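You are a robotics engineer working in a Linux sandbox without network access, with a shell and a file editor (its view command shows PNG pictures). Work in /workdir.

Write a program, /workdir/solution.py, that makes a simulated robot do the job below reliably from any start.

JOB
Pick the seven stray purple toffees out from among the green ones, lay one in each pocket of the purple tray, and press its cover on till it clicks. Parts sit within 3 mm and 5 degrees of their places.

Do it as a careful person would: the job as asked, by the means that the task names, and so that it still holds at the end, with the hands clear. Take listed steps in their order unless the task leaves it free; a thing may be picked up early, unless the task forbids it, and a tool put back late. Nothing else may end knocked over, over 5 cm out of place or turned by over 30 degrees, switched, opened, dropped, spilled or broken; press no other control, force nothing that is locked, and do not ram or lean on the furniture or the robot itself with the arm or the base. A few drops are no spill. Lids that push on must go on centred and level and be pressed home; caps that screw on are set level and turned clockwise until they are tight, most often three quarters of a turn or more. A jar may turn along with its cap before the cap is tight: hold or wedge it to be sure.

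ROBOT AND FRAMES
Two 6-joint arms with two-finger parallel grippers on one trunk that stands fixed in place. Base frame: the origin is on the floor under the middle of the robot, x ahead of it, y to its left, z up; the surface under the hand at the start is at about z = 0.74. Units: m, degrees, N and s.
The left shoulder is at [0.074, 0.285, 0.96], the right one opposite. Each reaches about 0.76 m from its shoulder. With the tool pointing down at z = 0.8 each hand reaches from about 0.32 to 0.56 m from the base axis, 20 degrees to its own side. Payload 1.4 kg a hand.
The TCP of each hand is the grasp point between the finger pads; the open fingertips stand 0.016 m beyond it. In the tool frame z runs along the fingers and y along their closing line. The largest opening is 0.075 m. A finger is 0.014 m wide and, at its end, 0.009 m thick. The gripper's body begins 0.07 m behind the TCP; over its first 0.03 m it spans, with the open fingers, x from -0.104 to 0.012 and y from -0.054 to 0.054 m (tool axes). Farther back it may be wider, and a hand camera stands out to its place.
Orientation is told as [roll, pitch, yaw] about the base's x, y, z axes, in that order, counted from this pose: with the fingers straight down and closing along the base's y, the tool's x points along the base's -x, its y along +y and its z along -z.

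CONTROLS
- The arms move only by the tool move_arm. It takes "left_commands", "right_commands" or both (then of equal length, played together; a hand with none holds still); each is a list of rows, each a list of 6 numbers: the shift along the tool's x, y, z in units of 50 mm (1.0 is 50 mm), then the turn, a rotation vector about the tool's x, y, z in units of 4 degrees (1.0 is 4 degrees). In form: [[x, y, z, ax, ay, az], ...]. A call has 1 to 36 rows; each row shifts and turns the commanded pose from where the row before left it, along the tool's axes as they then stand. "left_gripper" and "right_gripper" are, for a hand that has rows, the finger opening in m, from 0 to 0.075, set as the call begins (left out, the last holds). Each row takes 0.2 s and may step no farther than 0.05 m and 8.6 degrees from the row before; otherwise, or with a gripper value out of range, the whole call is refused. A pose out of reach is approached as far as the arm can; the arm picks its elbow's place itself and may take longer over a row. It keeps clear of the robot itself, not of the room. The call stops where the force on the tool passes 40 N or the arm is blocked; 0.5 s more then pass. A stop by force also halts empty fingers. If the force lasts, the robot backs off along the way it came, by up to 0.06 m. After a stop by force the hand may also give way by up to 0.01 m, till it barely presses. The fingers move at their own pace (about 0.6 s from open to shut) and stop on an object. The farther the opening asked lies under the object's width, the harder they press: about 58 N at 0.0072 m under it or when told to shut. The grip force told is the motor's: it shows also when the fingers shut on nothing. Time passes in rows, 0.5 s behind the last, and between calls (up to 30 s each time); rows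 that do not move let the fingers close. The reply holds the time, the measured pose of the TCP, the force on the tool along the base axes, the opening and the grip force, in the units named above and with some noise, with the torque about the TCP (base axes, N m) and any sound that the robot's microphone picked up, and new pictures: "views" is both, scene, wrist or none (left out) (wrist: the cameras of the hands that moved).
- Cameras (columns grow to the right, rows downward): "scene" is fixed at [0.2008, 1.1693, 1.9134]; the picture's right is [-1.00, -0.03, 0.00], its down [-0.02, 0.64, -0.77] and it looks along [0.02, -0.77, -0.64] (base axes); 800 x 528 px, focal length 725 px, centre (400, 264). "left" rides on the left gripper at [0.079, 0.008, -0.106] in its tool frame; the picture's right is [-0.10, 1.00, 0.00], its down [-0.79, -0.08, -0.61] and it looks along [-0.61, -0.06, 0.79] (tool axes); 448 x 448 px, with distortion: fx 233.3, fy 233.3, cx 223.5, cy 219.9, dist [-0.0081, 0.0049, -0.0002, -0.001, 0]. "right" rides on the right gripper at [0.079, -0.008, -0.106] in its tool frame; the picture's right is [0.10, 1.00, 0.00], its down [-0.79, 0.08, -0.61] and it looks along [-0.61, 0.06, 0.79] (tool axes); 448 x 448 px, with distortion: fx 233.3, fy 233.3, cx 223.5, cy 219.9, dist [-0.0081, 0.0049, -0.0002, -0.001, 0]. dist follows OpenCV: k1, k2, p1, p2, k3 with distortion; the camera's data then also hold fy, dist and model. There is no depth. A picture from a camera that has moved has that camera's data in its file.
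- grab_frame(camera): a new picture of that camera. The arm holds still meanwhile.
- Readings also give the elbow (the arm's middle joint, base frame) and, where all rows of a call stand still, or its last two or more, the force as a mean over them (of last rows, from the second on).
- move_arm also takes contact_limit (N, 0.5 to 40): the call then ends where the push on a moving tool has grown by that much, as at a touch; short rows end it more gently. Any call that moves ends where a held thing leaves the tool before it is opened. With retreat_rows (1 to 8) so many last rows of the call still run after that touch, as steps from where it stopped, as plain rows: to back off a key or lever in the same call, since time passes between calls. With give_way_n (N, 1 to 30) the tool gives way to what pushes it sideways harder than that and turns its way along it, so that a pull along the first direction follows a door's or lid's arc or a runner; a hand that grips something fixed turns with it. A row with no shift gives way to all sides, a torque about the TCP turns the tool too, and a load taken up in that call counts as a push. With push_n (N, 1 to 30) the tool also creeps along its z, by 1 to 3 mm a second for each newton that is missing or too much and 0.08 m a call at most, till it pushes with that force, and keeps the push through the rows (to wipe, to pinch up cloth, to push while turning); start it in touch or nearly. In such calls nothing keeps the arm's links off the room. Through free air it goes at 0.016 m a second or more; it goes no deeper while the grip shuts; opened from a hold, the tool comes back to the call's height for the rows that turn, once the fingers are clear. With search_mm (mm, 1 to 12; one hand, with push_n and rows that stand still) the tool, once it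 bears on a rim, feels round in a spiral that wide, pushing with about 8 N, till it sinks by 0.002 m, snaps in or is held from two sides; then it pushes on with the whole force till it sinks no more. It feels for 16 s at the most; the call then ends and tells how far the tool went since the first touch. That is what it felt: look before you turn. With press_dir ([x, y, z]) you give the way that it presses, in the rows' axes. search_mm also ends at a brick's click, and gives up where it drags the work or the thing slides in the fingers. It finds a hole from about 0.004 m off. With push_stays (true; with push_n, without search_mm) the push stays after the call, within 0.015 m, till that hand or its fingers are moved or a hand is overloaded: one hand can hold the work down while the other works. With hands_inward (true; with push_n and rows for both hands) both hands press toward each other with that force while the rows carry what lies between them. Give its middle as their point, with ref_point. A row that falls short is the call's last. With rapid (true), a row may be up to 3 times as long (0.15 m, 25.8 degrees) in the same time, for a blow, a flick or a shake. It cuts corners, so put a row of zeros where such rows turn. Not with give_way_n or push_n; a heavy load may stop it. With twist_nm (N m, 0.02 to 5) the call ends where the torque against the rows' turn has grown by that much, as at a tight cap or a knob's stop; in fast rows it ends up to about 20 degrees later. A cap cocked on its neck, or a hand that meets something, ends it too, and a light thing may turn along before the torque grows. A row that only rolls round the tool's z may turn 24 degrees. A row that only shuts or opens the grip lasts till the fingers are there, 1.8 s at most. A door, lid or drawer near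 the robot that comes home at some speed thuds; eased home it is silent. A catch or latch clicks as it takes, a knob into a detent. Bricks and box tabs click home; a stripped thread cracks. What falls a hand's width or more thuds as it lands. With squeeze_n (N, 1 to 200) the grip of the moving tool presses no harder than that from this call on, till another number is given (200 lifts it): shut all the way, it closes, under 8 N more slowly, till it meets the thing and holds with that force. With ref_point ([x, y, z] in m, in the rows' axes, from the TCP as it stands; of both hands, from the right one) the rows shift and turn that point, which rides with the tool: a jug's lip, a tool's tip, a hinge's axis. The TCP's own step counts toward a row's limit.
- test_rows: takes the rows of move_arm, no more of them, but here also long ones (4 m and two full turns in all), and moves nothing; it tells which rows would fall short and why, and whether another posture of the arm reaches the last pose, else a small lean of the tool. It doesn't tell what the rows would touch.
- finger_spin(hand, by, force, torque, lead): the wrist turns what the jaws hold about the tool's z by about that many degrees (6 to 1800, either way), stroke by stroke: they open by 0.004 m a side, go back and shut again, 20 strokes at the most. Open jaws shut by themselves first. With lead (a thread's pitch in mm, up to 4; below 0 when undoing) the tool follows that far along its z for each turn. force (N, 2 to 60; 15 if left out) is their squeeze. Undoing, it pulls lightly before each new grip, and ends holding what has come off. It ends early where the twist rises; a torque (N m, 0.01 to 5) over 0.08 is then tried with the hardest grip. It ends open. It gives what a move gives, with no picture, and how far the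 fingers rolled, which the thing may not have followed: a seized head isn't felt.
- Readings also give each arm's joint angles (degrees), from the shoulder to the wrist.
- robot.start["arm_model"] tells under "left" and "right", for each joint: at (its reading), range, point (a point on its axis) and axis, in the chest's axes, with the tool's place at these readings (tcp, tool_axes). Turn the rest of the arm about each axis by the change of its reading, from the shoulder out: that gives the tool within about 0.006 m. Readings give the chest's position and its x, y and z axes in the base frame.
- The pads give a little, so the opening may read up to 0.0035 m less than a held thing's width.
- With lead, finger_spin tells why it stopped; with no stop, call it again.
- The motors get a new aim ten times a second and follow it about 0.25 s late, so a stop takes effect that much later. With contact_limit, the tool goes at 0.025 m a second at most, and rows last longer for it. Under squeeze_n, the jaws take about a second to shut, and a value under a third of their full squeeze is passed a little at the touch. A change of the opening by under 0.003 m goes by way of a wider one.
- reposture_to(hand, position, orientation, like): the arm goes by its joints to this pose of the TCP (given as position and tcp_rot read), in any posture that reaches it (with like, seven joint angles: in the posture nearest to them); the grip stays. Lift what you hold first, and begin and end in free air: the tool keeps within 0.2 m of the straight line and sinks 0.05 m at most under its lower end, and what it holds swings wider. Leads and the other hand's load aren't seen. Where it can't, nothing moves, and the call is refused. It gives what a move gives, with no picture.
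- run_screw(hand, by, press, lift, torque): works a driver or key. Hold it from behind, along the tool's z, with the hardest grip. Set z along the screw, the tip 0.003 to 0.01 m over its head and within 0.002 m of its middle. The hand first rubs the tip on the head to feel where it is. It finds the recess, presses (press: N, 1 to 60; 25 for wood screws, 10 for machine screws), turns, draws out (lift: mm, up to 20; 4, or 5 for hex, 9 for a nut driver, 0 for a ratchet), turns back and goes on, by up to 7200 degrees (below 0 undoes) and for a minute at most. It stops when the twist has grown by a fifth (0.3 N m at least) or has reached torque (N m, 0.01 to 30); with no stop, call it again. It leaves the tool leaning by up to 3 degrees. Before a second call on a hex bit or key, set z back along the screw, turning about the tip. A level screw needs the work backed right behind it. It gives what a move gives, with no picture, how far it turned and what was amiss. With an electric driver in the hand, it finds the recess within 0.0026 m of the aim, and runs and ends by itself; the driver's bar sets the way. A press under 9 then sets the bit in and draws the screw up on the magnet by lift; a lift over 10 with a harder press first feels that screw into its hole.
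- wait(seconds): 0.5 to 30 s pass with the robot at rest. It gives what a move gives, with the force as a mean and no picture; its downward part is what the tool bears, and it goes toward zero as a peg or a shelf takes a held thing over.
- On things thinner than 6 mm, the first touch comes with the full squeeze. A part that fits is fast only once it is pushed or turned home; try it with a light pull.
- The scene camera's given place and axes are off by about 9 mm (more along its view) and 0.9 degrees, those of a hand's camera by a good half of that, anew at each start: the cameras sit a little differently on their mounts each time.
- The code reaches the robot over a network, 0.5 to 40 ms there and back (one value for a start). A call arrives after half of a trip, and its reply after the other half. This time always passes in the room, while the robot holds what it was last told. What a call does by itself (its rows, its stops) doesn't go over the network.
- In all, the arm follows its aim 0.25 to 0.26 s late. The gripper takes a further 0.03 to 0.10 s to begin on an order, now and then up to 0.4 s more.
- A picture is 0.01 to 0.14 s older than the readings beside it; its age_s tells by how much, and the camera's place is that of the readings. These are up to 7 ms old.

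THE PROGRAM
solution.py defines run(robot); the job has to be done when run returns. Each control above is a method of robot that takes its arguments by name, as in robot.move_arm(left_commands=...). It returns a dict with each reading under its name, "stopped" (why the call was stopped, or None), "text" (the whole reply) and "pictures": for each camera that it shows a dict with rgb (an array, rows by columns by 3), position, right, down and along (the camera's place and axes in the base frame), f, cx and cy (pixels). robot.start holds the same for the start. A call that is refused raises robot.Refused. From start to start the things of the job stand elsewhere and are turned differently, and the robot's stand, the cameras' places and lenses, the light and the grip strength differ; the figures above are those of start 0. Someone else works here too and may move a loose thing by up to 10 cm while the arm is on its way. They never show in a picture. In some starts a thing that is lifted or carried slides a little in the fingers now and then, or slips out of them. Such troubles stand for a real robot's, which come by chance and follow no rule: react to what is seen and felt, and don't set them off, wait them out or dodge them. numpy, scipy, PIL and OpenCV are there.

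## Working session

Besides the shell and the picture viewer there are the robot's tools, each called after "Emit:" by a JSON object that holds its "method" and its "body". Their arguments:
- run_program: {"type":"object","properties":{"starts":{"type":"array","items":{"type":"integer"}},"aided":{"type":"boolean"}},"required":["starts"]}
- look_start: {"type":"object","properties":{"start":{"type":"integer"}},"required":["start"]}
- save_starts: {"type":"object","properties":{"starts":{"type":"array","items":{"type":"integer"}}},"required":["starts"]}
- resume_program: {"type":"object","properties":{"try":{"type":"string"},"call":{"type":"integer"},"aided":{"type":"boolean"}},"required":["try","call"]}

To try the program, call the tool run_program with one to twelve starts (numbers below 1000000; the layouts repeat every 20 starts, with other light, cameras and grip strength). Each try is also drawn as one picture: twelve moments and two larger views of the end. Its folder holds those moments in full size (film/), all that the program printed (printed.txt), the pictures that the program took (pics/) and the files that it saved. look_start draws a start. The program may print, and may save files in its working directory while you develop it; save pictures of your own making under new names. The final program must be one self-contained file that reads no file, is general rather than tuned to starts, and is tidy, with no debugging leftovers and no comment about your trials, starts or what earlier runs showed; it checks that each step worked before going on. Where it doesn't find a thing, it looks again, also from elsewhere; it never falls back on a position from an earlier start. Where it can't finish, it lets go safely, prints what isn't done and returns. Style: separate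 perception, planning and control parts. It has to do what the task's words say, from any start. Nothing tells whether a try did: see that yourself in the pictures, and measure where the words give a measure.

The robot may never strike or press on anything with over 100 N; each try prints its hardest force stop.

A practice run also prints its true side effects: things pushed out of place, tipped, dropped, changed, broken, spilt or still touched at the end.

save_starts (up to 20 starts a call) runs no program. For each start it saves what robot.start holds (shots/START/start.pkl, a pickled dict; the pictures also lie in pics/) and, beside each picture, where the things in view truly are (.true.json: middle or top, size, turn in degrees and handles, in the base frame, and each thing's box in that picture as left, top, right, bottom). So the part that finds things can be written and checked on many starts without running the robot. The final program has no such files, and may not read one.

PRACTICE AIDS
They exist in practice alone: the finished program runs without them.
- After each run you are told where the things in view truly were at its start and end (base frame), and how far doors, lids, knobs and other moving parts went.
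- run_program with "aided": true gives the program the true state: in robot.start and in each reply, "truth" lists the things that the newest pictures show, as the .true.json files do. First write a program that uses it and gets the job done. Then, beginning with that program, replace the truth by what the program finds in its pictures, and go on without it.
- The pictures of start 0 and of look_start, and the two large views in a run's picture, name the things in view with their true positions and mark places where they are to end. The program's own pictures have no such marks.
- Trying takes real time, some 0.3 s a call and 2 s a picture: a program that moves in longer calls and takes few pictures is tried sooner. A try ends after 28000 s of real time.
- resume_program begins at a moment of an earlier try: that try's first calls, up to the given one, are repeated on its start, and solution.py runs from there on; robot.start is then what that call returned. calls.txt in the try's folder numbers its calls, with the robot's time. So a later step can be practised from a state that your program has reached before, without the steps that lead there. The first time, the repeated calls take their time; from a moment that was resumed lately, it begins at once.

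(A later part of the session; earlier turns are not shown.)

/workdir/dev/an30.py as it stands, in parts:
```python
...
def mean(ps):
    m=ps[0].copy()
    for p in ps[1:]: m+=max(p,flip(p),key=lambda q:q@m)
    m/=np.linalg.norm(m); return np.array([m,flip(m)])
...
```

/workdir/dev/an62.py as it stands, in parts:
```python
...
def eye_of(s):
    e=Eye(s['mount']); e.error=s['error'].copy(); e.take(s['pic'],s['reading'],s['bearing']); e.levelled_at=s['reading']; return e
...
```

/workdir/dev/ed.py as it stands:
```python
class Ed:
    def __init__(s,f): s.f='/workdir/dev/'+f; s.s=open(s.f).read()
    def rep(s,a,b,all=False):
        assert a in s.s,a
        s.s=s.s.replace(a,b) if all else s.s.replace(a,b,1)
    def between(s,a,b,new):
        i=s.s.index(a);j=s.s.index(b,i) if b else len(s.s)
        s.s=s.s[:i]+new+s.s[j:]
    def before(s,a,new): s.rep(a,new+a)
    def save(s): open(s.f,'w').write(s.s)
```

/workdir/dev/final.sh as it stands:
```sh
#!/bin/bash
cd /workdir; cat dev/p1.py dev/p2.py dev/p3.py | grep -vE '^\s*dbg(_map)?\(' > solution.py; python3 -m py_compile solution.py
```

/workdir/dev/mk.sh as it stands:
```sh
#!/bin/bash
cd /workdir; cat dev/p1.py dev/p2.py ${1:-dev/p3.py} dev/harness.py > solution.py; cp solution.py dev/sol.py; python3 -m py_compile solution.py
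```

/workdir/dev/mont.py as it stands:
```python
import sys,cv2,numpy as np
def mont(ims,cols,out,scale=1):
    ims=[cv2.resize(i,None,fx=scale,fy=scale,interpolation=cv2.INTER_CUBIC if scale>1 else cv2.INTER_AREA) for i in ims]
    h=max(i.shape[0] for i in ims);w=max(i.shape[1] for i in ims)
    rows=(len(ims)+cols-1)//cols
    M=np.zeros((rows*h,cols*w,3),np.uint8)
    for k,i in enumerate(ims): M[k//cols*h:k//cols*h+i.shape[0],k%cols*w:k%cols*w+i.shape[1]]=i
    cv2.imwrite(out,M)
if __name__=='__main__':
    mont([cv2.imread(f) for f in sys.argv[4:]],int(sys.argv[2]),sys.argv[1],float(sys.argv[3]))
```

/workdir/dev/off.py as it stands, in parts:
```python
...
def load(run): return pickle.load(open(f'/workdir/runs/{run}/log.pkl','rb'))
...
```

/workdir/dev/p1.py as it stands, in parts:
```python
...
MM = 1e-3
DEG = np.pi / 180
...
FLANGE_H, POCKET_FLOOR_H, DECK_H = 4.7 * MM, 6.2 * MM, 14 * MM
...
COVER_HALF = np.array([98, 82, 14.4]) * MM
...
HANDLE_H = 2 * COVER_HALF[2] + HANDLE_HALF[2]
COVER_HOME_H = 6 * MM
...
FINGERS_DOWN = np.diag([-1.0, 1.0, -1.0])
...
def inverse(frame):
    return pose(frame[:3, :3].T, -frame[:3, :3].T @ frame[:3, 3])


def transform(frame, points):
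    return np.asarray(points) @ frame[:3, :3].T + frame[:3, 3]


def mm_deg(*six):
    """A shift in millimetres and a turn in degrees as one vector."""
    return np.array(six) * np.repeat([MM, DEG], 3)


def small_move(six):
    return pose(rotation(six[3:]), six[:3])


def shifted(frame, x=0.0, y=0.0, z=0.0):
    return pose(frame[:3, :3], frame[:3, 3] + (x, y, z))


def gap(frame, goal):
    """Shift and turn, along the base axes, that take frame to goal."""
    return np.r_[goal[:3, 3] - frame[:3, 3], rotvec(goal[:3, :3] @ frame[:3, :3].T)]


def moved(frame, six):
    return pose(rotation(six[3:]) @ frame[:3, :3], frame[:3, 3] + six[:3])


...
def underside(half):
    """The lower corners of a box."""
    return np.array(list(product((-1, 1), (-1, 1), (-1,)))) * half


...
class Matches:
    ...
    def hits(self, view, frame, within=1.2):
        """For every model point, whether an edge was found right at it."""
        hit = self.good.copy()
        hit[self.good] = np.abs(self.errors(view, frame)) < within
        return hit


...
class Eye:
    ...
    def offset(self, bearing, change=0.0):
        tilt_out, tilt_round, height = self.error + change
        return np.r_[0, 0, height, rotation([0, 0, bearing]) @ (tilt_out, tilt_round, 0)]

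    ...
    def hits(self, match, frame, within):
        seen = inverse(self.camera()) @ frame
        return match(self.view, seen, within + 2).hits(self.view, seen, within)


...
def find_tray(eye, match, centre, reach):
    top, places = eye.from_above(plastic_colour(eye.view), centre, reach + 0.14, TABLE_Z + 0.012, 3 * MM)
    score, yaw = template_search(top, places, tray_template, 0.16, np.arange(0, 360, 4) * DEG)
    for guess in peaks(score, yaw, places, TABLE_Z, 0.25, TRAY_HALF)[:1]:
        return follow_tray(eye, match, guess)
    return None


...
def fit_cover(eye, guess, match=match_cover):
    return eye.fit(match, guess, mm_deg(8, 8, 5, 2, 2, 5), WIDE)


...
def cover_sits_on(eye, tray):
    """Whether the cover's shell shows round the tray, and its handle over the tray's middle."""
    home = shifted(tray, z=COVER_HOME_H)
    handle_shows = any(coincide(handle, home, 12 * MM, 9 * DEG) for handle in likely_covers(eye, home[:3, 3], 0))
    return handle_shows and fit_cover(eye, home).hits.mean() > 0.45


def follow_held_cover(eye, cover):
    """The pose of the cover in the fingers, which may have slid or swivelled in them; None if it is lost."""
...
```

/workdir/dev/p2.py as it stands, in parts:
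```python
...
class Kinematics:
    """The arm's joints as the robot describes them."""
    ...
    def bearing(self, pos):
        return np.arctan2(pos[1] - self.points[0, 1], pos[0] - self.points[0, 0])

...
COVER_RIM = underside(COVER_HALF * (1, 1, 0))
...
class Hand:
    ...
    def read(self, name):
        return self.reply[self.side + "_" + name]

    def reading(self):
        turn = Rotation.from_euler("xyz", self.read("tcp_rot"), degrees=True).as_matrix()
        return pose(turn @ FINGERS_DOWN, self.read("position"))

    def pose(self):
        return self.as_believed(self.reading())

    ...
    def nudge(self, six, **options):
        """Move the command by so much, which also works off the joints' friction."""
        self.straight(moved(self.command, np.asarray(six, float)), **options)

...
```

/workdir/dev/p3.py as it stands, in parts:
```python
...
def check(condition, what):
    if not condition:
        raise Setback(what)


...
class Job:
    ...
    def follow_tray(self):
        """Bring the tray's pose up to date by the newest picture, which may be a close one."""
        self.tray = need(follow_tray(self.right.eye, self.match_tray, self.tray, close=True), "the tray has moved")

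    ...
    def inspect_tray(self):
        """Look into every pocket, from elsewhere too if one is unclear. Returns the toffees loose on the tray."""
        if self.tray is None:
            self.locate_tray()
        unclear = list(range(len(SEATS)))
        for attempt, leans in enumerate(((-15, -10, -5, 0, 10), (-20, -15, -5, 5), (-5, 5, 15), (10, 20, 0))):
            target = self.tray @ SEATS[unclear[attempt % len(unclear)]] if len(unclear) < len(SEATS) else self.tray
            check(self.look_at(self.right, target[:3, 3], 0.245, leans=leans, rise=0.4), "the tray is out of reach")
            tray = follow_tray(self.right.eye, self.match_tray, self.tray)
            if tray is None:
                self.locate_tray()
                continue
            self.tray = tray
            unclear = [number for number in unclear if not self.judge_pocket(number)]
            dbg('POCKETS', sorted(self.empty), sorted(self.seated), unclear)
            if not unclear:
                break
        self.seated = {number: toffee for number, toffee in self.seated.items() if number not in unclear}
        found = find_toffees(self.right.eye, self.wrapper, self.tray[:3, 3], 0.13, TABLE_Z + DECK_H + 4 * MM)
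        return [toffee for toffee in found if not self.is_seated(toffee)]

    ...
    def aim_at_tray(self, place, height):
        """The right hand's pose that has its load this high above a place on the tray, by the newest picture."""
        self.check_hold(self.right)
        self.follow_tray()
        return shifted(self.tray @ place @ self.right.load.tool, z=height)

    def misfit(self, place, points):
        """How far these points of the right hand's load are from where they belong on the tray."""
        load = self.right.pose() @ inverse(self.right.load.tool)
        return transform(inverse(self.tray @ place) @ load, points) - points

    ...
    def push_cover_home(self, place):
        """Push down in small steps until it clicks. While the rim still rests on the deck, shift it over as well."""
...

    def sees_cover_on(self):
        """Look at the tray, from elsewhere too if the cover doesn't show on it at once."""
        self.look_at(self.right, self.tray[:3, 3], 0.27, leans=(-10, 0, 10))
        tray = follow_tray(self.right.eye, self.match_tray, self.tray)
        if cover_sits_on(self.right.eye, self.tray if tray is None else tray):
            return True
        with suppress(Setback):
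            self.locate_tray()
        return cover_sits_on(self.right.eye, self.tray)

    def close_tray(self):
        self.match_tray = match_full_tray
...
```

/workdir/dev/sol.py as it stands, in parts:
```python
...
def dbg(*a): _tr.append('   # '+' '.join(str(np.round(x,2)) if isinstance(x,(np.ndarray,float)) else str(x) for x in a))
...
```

```bash
cd /workdir/dev && cat > /tmp/e.py <<'E'
import sys; sys.path.insert(0,'/workdir/dev')
from ed import Ed
e=Ed('p3.py')
e.between('''    def push_cover_home''','    def press_cover_on','''    def push_cover_home(self, place):
        """Push down in small steps until it clicks. While the rim still rests on the deck, shift it over as well."""
        hand, pushed = self.right, 0.0
        hand.sounds.clear()
        hand.nudge(gap(hand.pose(), shifted(self.tray @ place @ hand.load.tool, z=3 * MM)), step=0.004)
        while not any("snap" in sound or "click" in sound for sound in hand.sounds):
            check(pushed < 37 * MM, "the cover didn't click")
            x, y, _, _, _, turn = gap(hand.pose(), self.aim_at_tray(place, 0))
            dbg('off', self.misfit(place, COVER_RIM).ravel() / MM)
            on_deck = self.misfit(place, COVER_RIM)[:, 2].max() > DECK_H - COVER_HOME_H - 0.5 * MM
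            check(pushed < 9 * MM or not on_deck, "the cover has caught on the tray's edge")
            push = (x, y, -2 * MM, 0, 0, turn) if on_deck else (0, 0, -4 * MM, 0, 0, 0)
            hand.nudge(push)
            pushed -= push[2]

''')
e.save()
E
python3 /tmp/e.py; cat > an73.py <<'E'
from an62 import *
import glob,re
rng=np.random.default_rng(0)
P=pickle.load(open('/workdir/tmp/covpics.pkl','rb'))
print('on:')
for s in P:
    if s['kind']=='on':
        e=eye_of(s); t=follow_tray(e,match_full_tray,s['tray']); e2=eye_of(s); e2.levelled_at=None; t2=find_tray(e2,match_full_tray,s['tray'][:2,3],.2)
        print(s['run'][-3:],None if t is None else ((t-s['tray'])[:2,3]/MM,cover_sits_on(e,t),round(fit_cover(e,shifted(t,z=COVER_HOME_H)).hits.mean(),2)),None if t2 is None else (t2-s['tray'])[:2,3]/MM,end='; ')
print()
exec(open('/workdir/dev/p2.py').read().split('def body_points')[0])
for f in sorted(glob.glob('/workdir/tmp/cov_*.pkl')):
    run=f.split('cov_')[1][:-4]; S=pickle.load(open(f,'rb')); L=pickle.load(open(f'/workdir/runs/{run}/log.pkl','rb')); arm=Kinematics(L[0][2],'right')
    def at(i,s):
        r=L[i][2]; reading=pose(Rotation.from_euler('xyz',r['right_tcp_rot'],degrees=True).as_matrix()@FINGERS_DOWN,r['right_position'])
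        return eye_of(dict(s,pic=r['pictures']['right'],reading=reading,bearing=arm.bearing(reading[:3,3])))
    s=S[0]; i=max(j for j in range(s['i']) if 'take_cover>rise' in L[j][3] and L[j][2].get('pictures')); e=at(i,s)
    hp=moved(e.reading,e.offset(e.bearing)); c=follow_held_cover(e,hp@inverse(s['tool'])); h=0 if c is None else e.hits(match_held_cover,c,1.2).mean()
    e=eye_of(s); ref=follow_held_cover(e,s['pose']@inverse(s['tool'])); bad=[]
    for k in range(4):
        H=pose(pos=(0,0,HANDLE_H)); sl=(rng.uniform(-11,11),rng.uniform(0,7),rng.uniform(-10,10))
        c2=follow_held_cover(e,ref@H@inverse(small_move(mm_deg(0,sl[0],-sl[1],sl[2],0,0)))@inverse(H))
        bad.append(99 if c2 is None else np.abs(transform(inverse(ref)@c2,underside(COVER_HALF*(1,1,0)))-underside(COVER_HALF*(1,1,0))).max()/MM)
    print(run[-3:],'lift hits',round(h,2),'vs',None if c is None else gap(np.eye(4),inverse(inverse(s['pose'])@ref)@inverse(hp)@c)/([MM]*3+[DEG]*3),'slips',np.array(bad))
    for j in range(s['i'],len(L)):
        if 'locate_tray' in L[j][3] and 'sees' not in L[j][3] and L[j][2].get('pictures'):
            e=at(j,s); t=find_tray(e,match_full_tray,s['tray'][:2,3],.2); print('   locate',j,None if t is None else (t[:2,3]/MM,e.error/[DEG,DEG,MM]))
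E
python3 an73.py
```

```text
on:
t80 (array([10.1, -7.5]), np.True_, np.float64(0.6)) [11.  -8.7]; t81 (array([ 1.4, -3. ]), np.True_, np.float64(0.61)) [ 1.1 -3.3]; t82 (array([-1. ,  0.6]), np.True_, np.float64(0.68)) [-0.7  0.7]; t83 (array([2.7, 0.6]), np.True_, np.float64(0.63)) [3.  0.6]; t85 (array([6.3, 4.1]), np.True_, np.float64(0.58)) [6.8 4.1]; t87 None None; t90 (array([-0. , -2.4]), np.True_, np.float64(0.51)) [-0.1 -2.7]; t91 (array([ 3.4, -4.9]), np.True_, np.float64(0.55)) [-1.2 -6.4]; t93 (array([0.9, 2.1]), np.True_, np.float64(0.61)) [1.  2.1]; t96 (array([ 0.3, -4.6]), np.True_, np.float64(0.54)) [ 0.6 -4.6]; t97 None None; t98 (array([ 3.7, -7.8]), np.True_, np.float64(0.5)) [ 4. -8.]; 101 (array([ 1.9, -6.8]), np.True_, np.float64(0.65)) [ 1.9 -7.3]; 102 (array([ 6.6, -7.9]), np.True_, np.float64(0.51)) [ 8.2 -7.5]; 104 (array([ 0.4, -2.9]), np.True_, np.float64(0.68)) [-0.2 -3.3]; 106 (array([ 3. , -7.7]), np.True_, np.float64(0.5)) [ 3.5 -7.8]; 108 (array([10.5, -8. ]), np.True_, np.float64(0.59)) [ 10.5 -10. ]; 111 None None; 112 (array([  2. , -10.1]), np.True_, np.float64(0.48)) [  2.1 -10.4]; 114 (array([ 8.2, -2.8]), np.True_, np.float64(0.63)) [ 8.8 -2.8]; 115 (array([ 6.2, -5.9]), np.True_, np.float64(0.55)) [ 6.7 -6.1]; 117 (array([ 6.7, -7.6]), np.True_, np.float64(0.69)) [ 7.2 -7.8]; 119 (array([ 2.7, -8.1]), np.True_, np.float64(0.67)) [ 1.6 -9.1]; 
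t80 lift hits 0.66 vs [-0.   0.1  0.3 -0.1 -0.3 -0. ] slips [0.1 0.1 0.  0.7]
t81 lift hits 0.75 vs [-0.  0. -0. -0. -0. -0.] slips [1.1 1.  1.  1.1]
t82 lift hits 0.73 vs [ 0.  -0.  -0.1 -0.2  0.1  0.1] slips [0.7 0.2 0.1 0.1]
t83 lift hits 0.69 vs [-0.1 -0.2 -0.3 -0.   0.2 -0. ] slips [0.2 0.8 0.  0.1]
t85 lift hits 0.75 vs [-0.1 -0.   0.  -0.   0.  -0. ] slips [0. 0. 0. 0.]
t87 lift hits 0.56 vs [ 0.1  0.2  0.3  0.1 -0.2 -0.1] slips [0.1 0.  0.  0.1]
   locate 466 (array([ 333.7, -531.7]), array([ 1.9,  1.1, -2.9]))
t90 lift hits 0.75 vs [-0.2 -0.1  0.2 -0.4  0.  -0. ] slips [0. 0. 0. 0.]
t91 lift hits 0.46 vs [-0.1  0.2  0.4  0.4  0.2  0.1] slips [0. 0. 0. 0.]
t93 lift hits 0.46 vs [-0.2  0.5  0.4  0.4  0.2 -0.2] slips [0.  4.1 0.  0. ]
t96 lift hits 0.69 vs [-0.1  0.4  0.1  0.7  0.2 -0.2] slips [0.5 0.4 0.3 0.5]
t97 lift hits 0.68 vs [ 0.1  0.5  0.5  0.  -0.2 -0.1] slips [0. 0. 0. 0.]
t98 lift hits 0.74 vs [-0.3 -0.  -0.2  0.2  0.2  0. ] slips [0.  0.1 0.  0. ]
101 lift hits 0.75 vs [ 0.  0. -0.  0.  0. -0.] slips [0.8 1.  1.  1. ]
102 lift hits 0.71 vs [-0.2  0.1  0.4  0.2  0.1 -0.2] slips [1.9 0.3 0.  0. ]
104 lift hits 0.72 vs [ 0.1  0.2  0.2  0.2 -0.2 -0.1] slips [0. 0. 0. 0.]
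106 lift hits 0.75 vs [-0.2 -0.1  0.2 -0.1 -0.1 -0.1] slips [0.1 0.  0.  0. ]
108 lift hits 0.73 vs [-0.1 -0.1  0.1 -0.1 -0.   0.1] slips [0.1 0.  0.  0. ]
   locate 669 (array([ 279.8, -296.5]), array([ 0.2, -2.1, -4.5]))
109 lift hits 0.67 vs [-0.  -0.6  0.  -0.6  0.1  0. ] slips [1.3 1.4 1.2 1.3]
111 lift hits 0.48 vs [-0.2 -0.1  0.  -0.2 -0.1  0.1] slips [0.1 0.  0.4 0.3]
   locate 610 (array([ 277.1, -482.9]), array([-1.1, -4.1, -9.9]))
   locate 616 (array([ 276.5, -481.8]), array([-0.9, -3.9, -7. ]))
   locate 676 (array([ 275.8, -482.9]), array([-0.9, -3.8, -6.1]))
   locate 702 (array([ 276.2, -482.1]), array([-0.9, -3.9, -6.3]))
112 lift hits 0.76 vs [-0.   0.  -0.   0.1  0.   0. ] slips [0. 0. 0. 0.]
114 lift hits 0.65 vs [ 0.1  0.1  0.3  0.  -0.2 -0.1] slips [0.  0.  0.2 1.7]
115 lift hits 0.74 vs [-0.1 -0.1  0.2 -0.2  0.1  0.1] slips [0.  0.  0.1 0. ]
117 lift hits 0.71 vs [ 0.   0.2  0.1  0.1  0.  -0.1] slips [0.  0.3 0.6 0. ]
119 lift hits 0.68 vs [-0.3  0.   0.3 -0.1  0.  -0.1] slips [0.  0.  0.  0.1]
```

```bash
cd /workdir/dev && sed -i 's/        tray = follow_tray(self.right.eye, self.match_tray, self.tray)\n        if cover_sits_on/X/' p3.py && python3 - <<'E'
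import sys; sys.path.insert(0,'/workdir/dev')
from ed import Ed
e=Ed('p3.py')
e.rep('''        tray = follow_tray(self.right.eye, self.match_tray, self.tray)
        if cover_sits_on(self.right.eye, self.tray if tray is None else tray):
            return True
''','''        with suppress(Setback):
            self.follow_tray()
        if cover_sits_on(self.right.eye, self.tray):
            return True
''')
e.save()
from an62 import *
import glob
exec(open('/workdir/dev/p2.py').read().split('def body_points')[0])
for f in sorted(glob.glob('/workdir/tmp/cov_*.pkl')):
    run=f.split('cov_')[1][:-4]; S=pickle.load(open(f,'rb')); L=pickle.load(open(f'/workdir/runs/{run}/log.pkl','rb')); arm=Kinematics(L[0][2],'right'); s=S[-1]
    for i in range(s['i'],len(L)):
        if 'sees_cover_on' in L[i][3] and L[i][2].get('pictures') and not (i+1<len(L) and L[i+1][2].get('pictures')):
            r=L[i][2]; reading=pose(Rotation.from_euler('xyz',r['right_tcp_rot'],degrees=True).as_matrix()@FINGERS_DOWN,r['right_position'])
            e=eye_of(dict(s,pic=r['pictures']['right'],reading=reading,bearing=arm.bearing(reading[:3,3]))); e.levelled_at=s['reading']
            t=follow_tray(e,match_full_tray,s['tray'],close=True)
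            print(run[-3:],None if t is None else ((t-s['tray'])[:2,3]/MM,int(e.hits(match_full_tray,t,1.2).sum()),bool(cover_sits_on(e,t)),[round(float(f.hits.mean()),2) for f in (fit_cover(e,shifted(t,z=COVER_HOME_H)),fit_cover(e,shifted(t,z=COVER_HOME_H),match_held_cover))],gap(shifted(t,z=COVER_HOME_H),fit_cover(e,shifted(t,z=COVER_HOME_H),match_held_cover).pose)/([MM]*3+[DEG]*3)))
E
```

```text
t80 (array([ 4.7, -5.3]), 205, True, [0.59, 0.71], array([ 0.2,  0.1,  2.5, -0.6, -1.1, -0.1]))
t81 (array([ 1.7, -6.7]), 189, True, [0.6, 0.68], array([ 0.4,  0.1,  3.8, -2.1, -2.2, -0.6]))
t82 (array([ 4.8, -3.3]), 227, True, [0.68, 0.75], array([ 0.3, -0.1,  2.9, -1.6, -2.7, -0.3]))
t83 (array([ 2.5, -4.9]), 213, True, [0.63, 0.71], array([ 0.1, -0.1,  3.9, -3.2, -0.7,  0.3]))
t85 (array([ 1.7, -9. ]), 206, True, [0.58, 0.72], array([ 0.2, -0. ,  3.9, -2.7, -1.4,  0.4]))
t87 (array([4. , 3.1]), 205, True, [0.71, 0.69], array([ 0.3, -0.2,  1.9, -1. , -0.1,  0.2]))
t90 (array([ 2.7, -7.5]), 185, True, [0.5, 0.65], array([-0. ,  0.2,  4. , -2.5, -0.8, -0.1]))
t91 (array([7.1, 1.5]), 165, True, [0.55, 0.61], array([ 0. ,  0. ,  3.6, -0.4, -2.9,  0. ]))
t93 (array([ 2.7, -6.9]), 205, True, [0.61, 0.7], array([-0. ,  0.2,  3.3, -2.6, -1.2,  0.3]))
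t96 (array([ 4.7, -7.6]), 211, True, [0.54, 0.68], array([ 0.2,  0.2,  3.3, -2.3, -1.7, -0.1]))
t97 (array([ 6.3, -1.4]), 201, True, [0.62, 0.66], array([ 0.3,  0.2,  3.6,  0.4, -3.2, -0. ]))
t98 (array([ 1.8, -8.6]), 227, True, [0.51, 0.7], array([ 0.3, -0.4,  3.6, -2.5, -2. , -0.2]))
101 (array([ 0.6, -7.3]), 204, True, [0.65, 0.69], array([ 0.4,  0.1,  3.9, -2.9, -1.5, -0.1]))
102 (array([ 4.3, -6. ]), 199, True, [0.51, 0.71], array([ 0. , -0.4,  3.6, -2.4, -2.3, -0.2]))
104 (array([ 3.5, -2.3]), 196, True, [0.71, 0.73], array([ 0.3,  0.2,  2.9, -1.6, -2.2,  0.2]))
106 (array([ 3.7, -6.8]), 227, True, [0.5, 0.65], array([ 0.3, -0.1,  2.9, -2.2, -2.1, -0.1]))
108 (array([ 4.2, -5.5]), 205, True, [0.6, 0.75], array([ 0.2,  0.1,  3.2, -1.4, -2. ,  0.2]))
109 (array([ 1.4, -1.8]), 194, True, [0.58, 0.63], array([ 0.2,  0.2,  2.4, -0.8, -0.8, -0.1]))
111 (array([ 4.1, -2.1]), 171, True, [0.57, 0.57], array([ 0.2, -0.3,  2.9, -1.9, -2.4, -0.1]))
112 (array([-0.1, -6.7]), 207, True, [0.48, 0.59], array([ 0.1,  0.1,  4.7, -2.9, -0.8, -0. ]))
114 (array([ 3.8, -8.2]), 204, True, [0.63, 0.7], array([ 0.2,  0.1,  3.8, -2.3, -2. , -0.2]))
115 (array([  5.7, -11.7]), 185, True, [0.55, 0.69], array([ 0. , -0.2,  4.1, -2.2, -2.5, -0.1]))
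117 (array([ 4.5, -3.8]), 194, True, [0.71, 0.74], array([ 0.3,  0.2,  3. , -1.9, -3. , -0.1]))
119 (array([ 3.4, -4.7]), 219, True, [0.67, 0.73], array([ 0.2,  0. ,  3.1, -2.4, -2. , -0.1]))
```

```bash
cd /workdir && diff dev/p1_v11.py dev/p1.py | grep -c '^[<>]'; diff dev/p3_v11.py dev/p3.py; cat dev/resume.txt
```

```text
90
30a31
>         self.match_tray = match_tray
76,82c77,82
<         if hand.past_plate(hand.pose()) > -5 * MM:
<             load, guess = hand.load, hand.pose() @ inverse(hand.load.tool)
<             if load.first_print is None:
<                 thing = follow_held_cover(hand.eye, guess)
<             else:
<                 thing = follow_held_toffee(hand.eye, guess, load.first_print)
<             load.tool = inverse(need(thing, "the load has shifted")) @ hand.pose()
---
>         load, thing = hand.load, hand.pose() @ inverse(hand.load.tool)
>         if load.first_print is None:
>             thing = follow_held_cover(hand.eye, thing)
>         elif hand.past_plate(hand.pose()) > -5 * MM:
>             thing = follow_held_toffee(hand.eye, thing, load.first_print)
>         load.tool = inverse(need(thing, "the load has shifted")) @ hand.pose()
128c128
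<                 tray = find_tray(self.right.eye, (x, y), 0.2)
---
>                 tray = find_tray(self.right.eye, self.match_tray, (x, y), 0.2)
136c136
<         self.tray = need(follow_tray(self.right.eye, self.tray, close=True), "the tray has moved")
---
>         self.tray = need(follow_tray(self.right.eye, self.match_tray, self.tray, close=True), "the tray has moved")
167c167
<             tray = follow_tray(self.right.eye, self.tray)
---
>             tray = follow_tray(self.right.eye, self.match_tray, self.tray)
647a648,662
>     def push_cover_home(self, place):
>         """Push down in small steps until it clicks. While the rim still rests on the deck, shift it over as well."""
>         hand, pushed = self.right, 0.0
>         hand.sounds.clear()
>         hand.nudge(gap(hand.pose(), shifted(self.tray @ place @ hand.load.tool, z=3 * MM)), step=0.004)
>         while not any("snap" in sound or "click" in sound for sound in hand.sounds):
>             check(pushed < 37 * MM, "the cover didn't click")
>             x, y, _, _, _, turn = gap(hand.pose(), self.aim_at_tray(place, 0))
>             dbg('off', self.misfit(place, COVER_RIM).ravel() / MM)
>             on_deck = self.misfit(place, COVER_RIM)[:, 2].max() > DECK_H - COVER_HOME_H - 0.5 * MM
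>             check(pushed < 9 * MM or not on_deck, "the cover has caught on the tray's edge")
>             push = (x, y, -2 * MM, 0, 0, turn) if on_deck else (0, 0, -4 * MM, 0, 0, 0)
>             hand.nudge(push)
>             pushed -= push[2]
> 
649c664
<         """Line the cover up over the tray, and push it down in small steps until it clicks."""
---
>         """Line the cover up over the tray, push it home and let go."""
660c675
<         for height, tolerance in np.array([(16, 1.2), (11, 1.2), (11, 1.6)]) * MM:
---
>         for height, tolerance in np.array([(17, 1.2), (12, 1.2), (12, 1.6)]) * MM:
662,672c677,678
<         hand.sounds.clear()
<         hand.nudge(gap(hand.pose(), shifted(self.tray @ place @ hand.load.tool, z=2 * MM)), step=0.004)
<         pushes = 0
<         while not any("snap" in sound or "click" in sound for sound in hand.sounds):
<             check(pushes < 9, "the cover didn't click")
<             self.aim_at_tray(place, 0)
<             dbg('off', self.misfit(place, COVER_RIM).ravel() / MM)
<             highest = self.misfit(place, COVER_RIM)[:, 2].max()
<             check(pushes < 2 or highest < 7 * MM, "the cover has caught on the tray's edge")
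<             hand.nudge((0, 0, -4 * MM, 0, 0, 0))
<             pushes += 1
---
>         check(np.abs(self.misfit(place, COVER_RIM)[:, :2]).max() < 4 * MM, "the cover won't line up")
>         self.push_cover_home(place)
680,681c686,688
<         tray = follow_tray(self.right.eye, self.tray)
<         if cover_sits_on(self.right.eye, self.tray if tray is None else tray):
---
>         with suppress(Setback):
>             self.follow_tray()
>         if cover_sits_on(self.right.eye, self.tray):
687a695
>         self.match_tray = match_full_tray
030_start77 595
```

```bash
cd /workdir && sed -i 's/match_held_cover/match_cover_tint/g; s/return handle_shows and fit_cover(eye, home).hits.mean() > 0.45/return handle_shows and fit_cover(eye, home, match_cover_tint).hits.mean() > 0.42/' dev/p1.py && dev/final.sh && python3 dev/lint.py; awk 'length>120' solution.py; dev/mk.sh
```

```text
unused global run
unused local whole_tray_shows view
unused local some_wall_shows view
unused local three_walls_show view
[]
```

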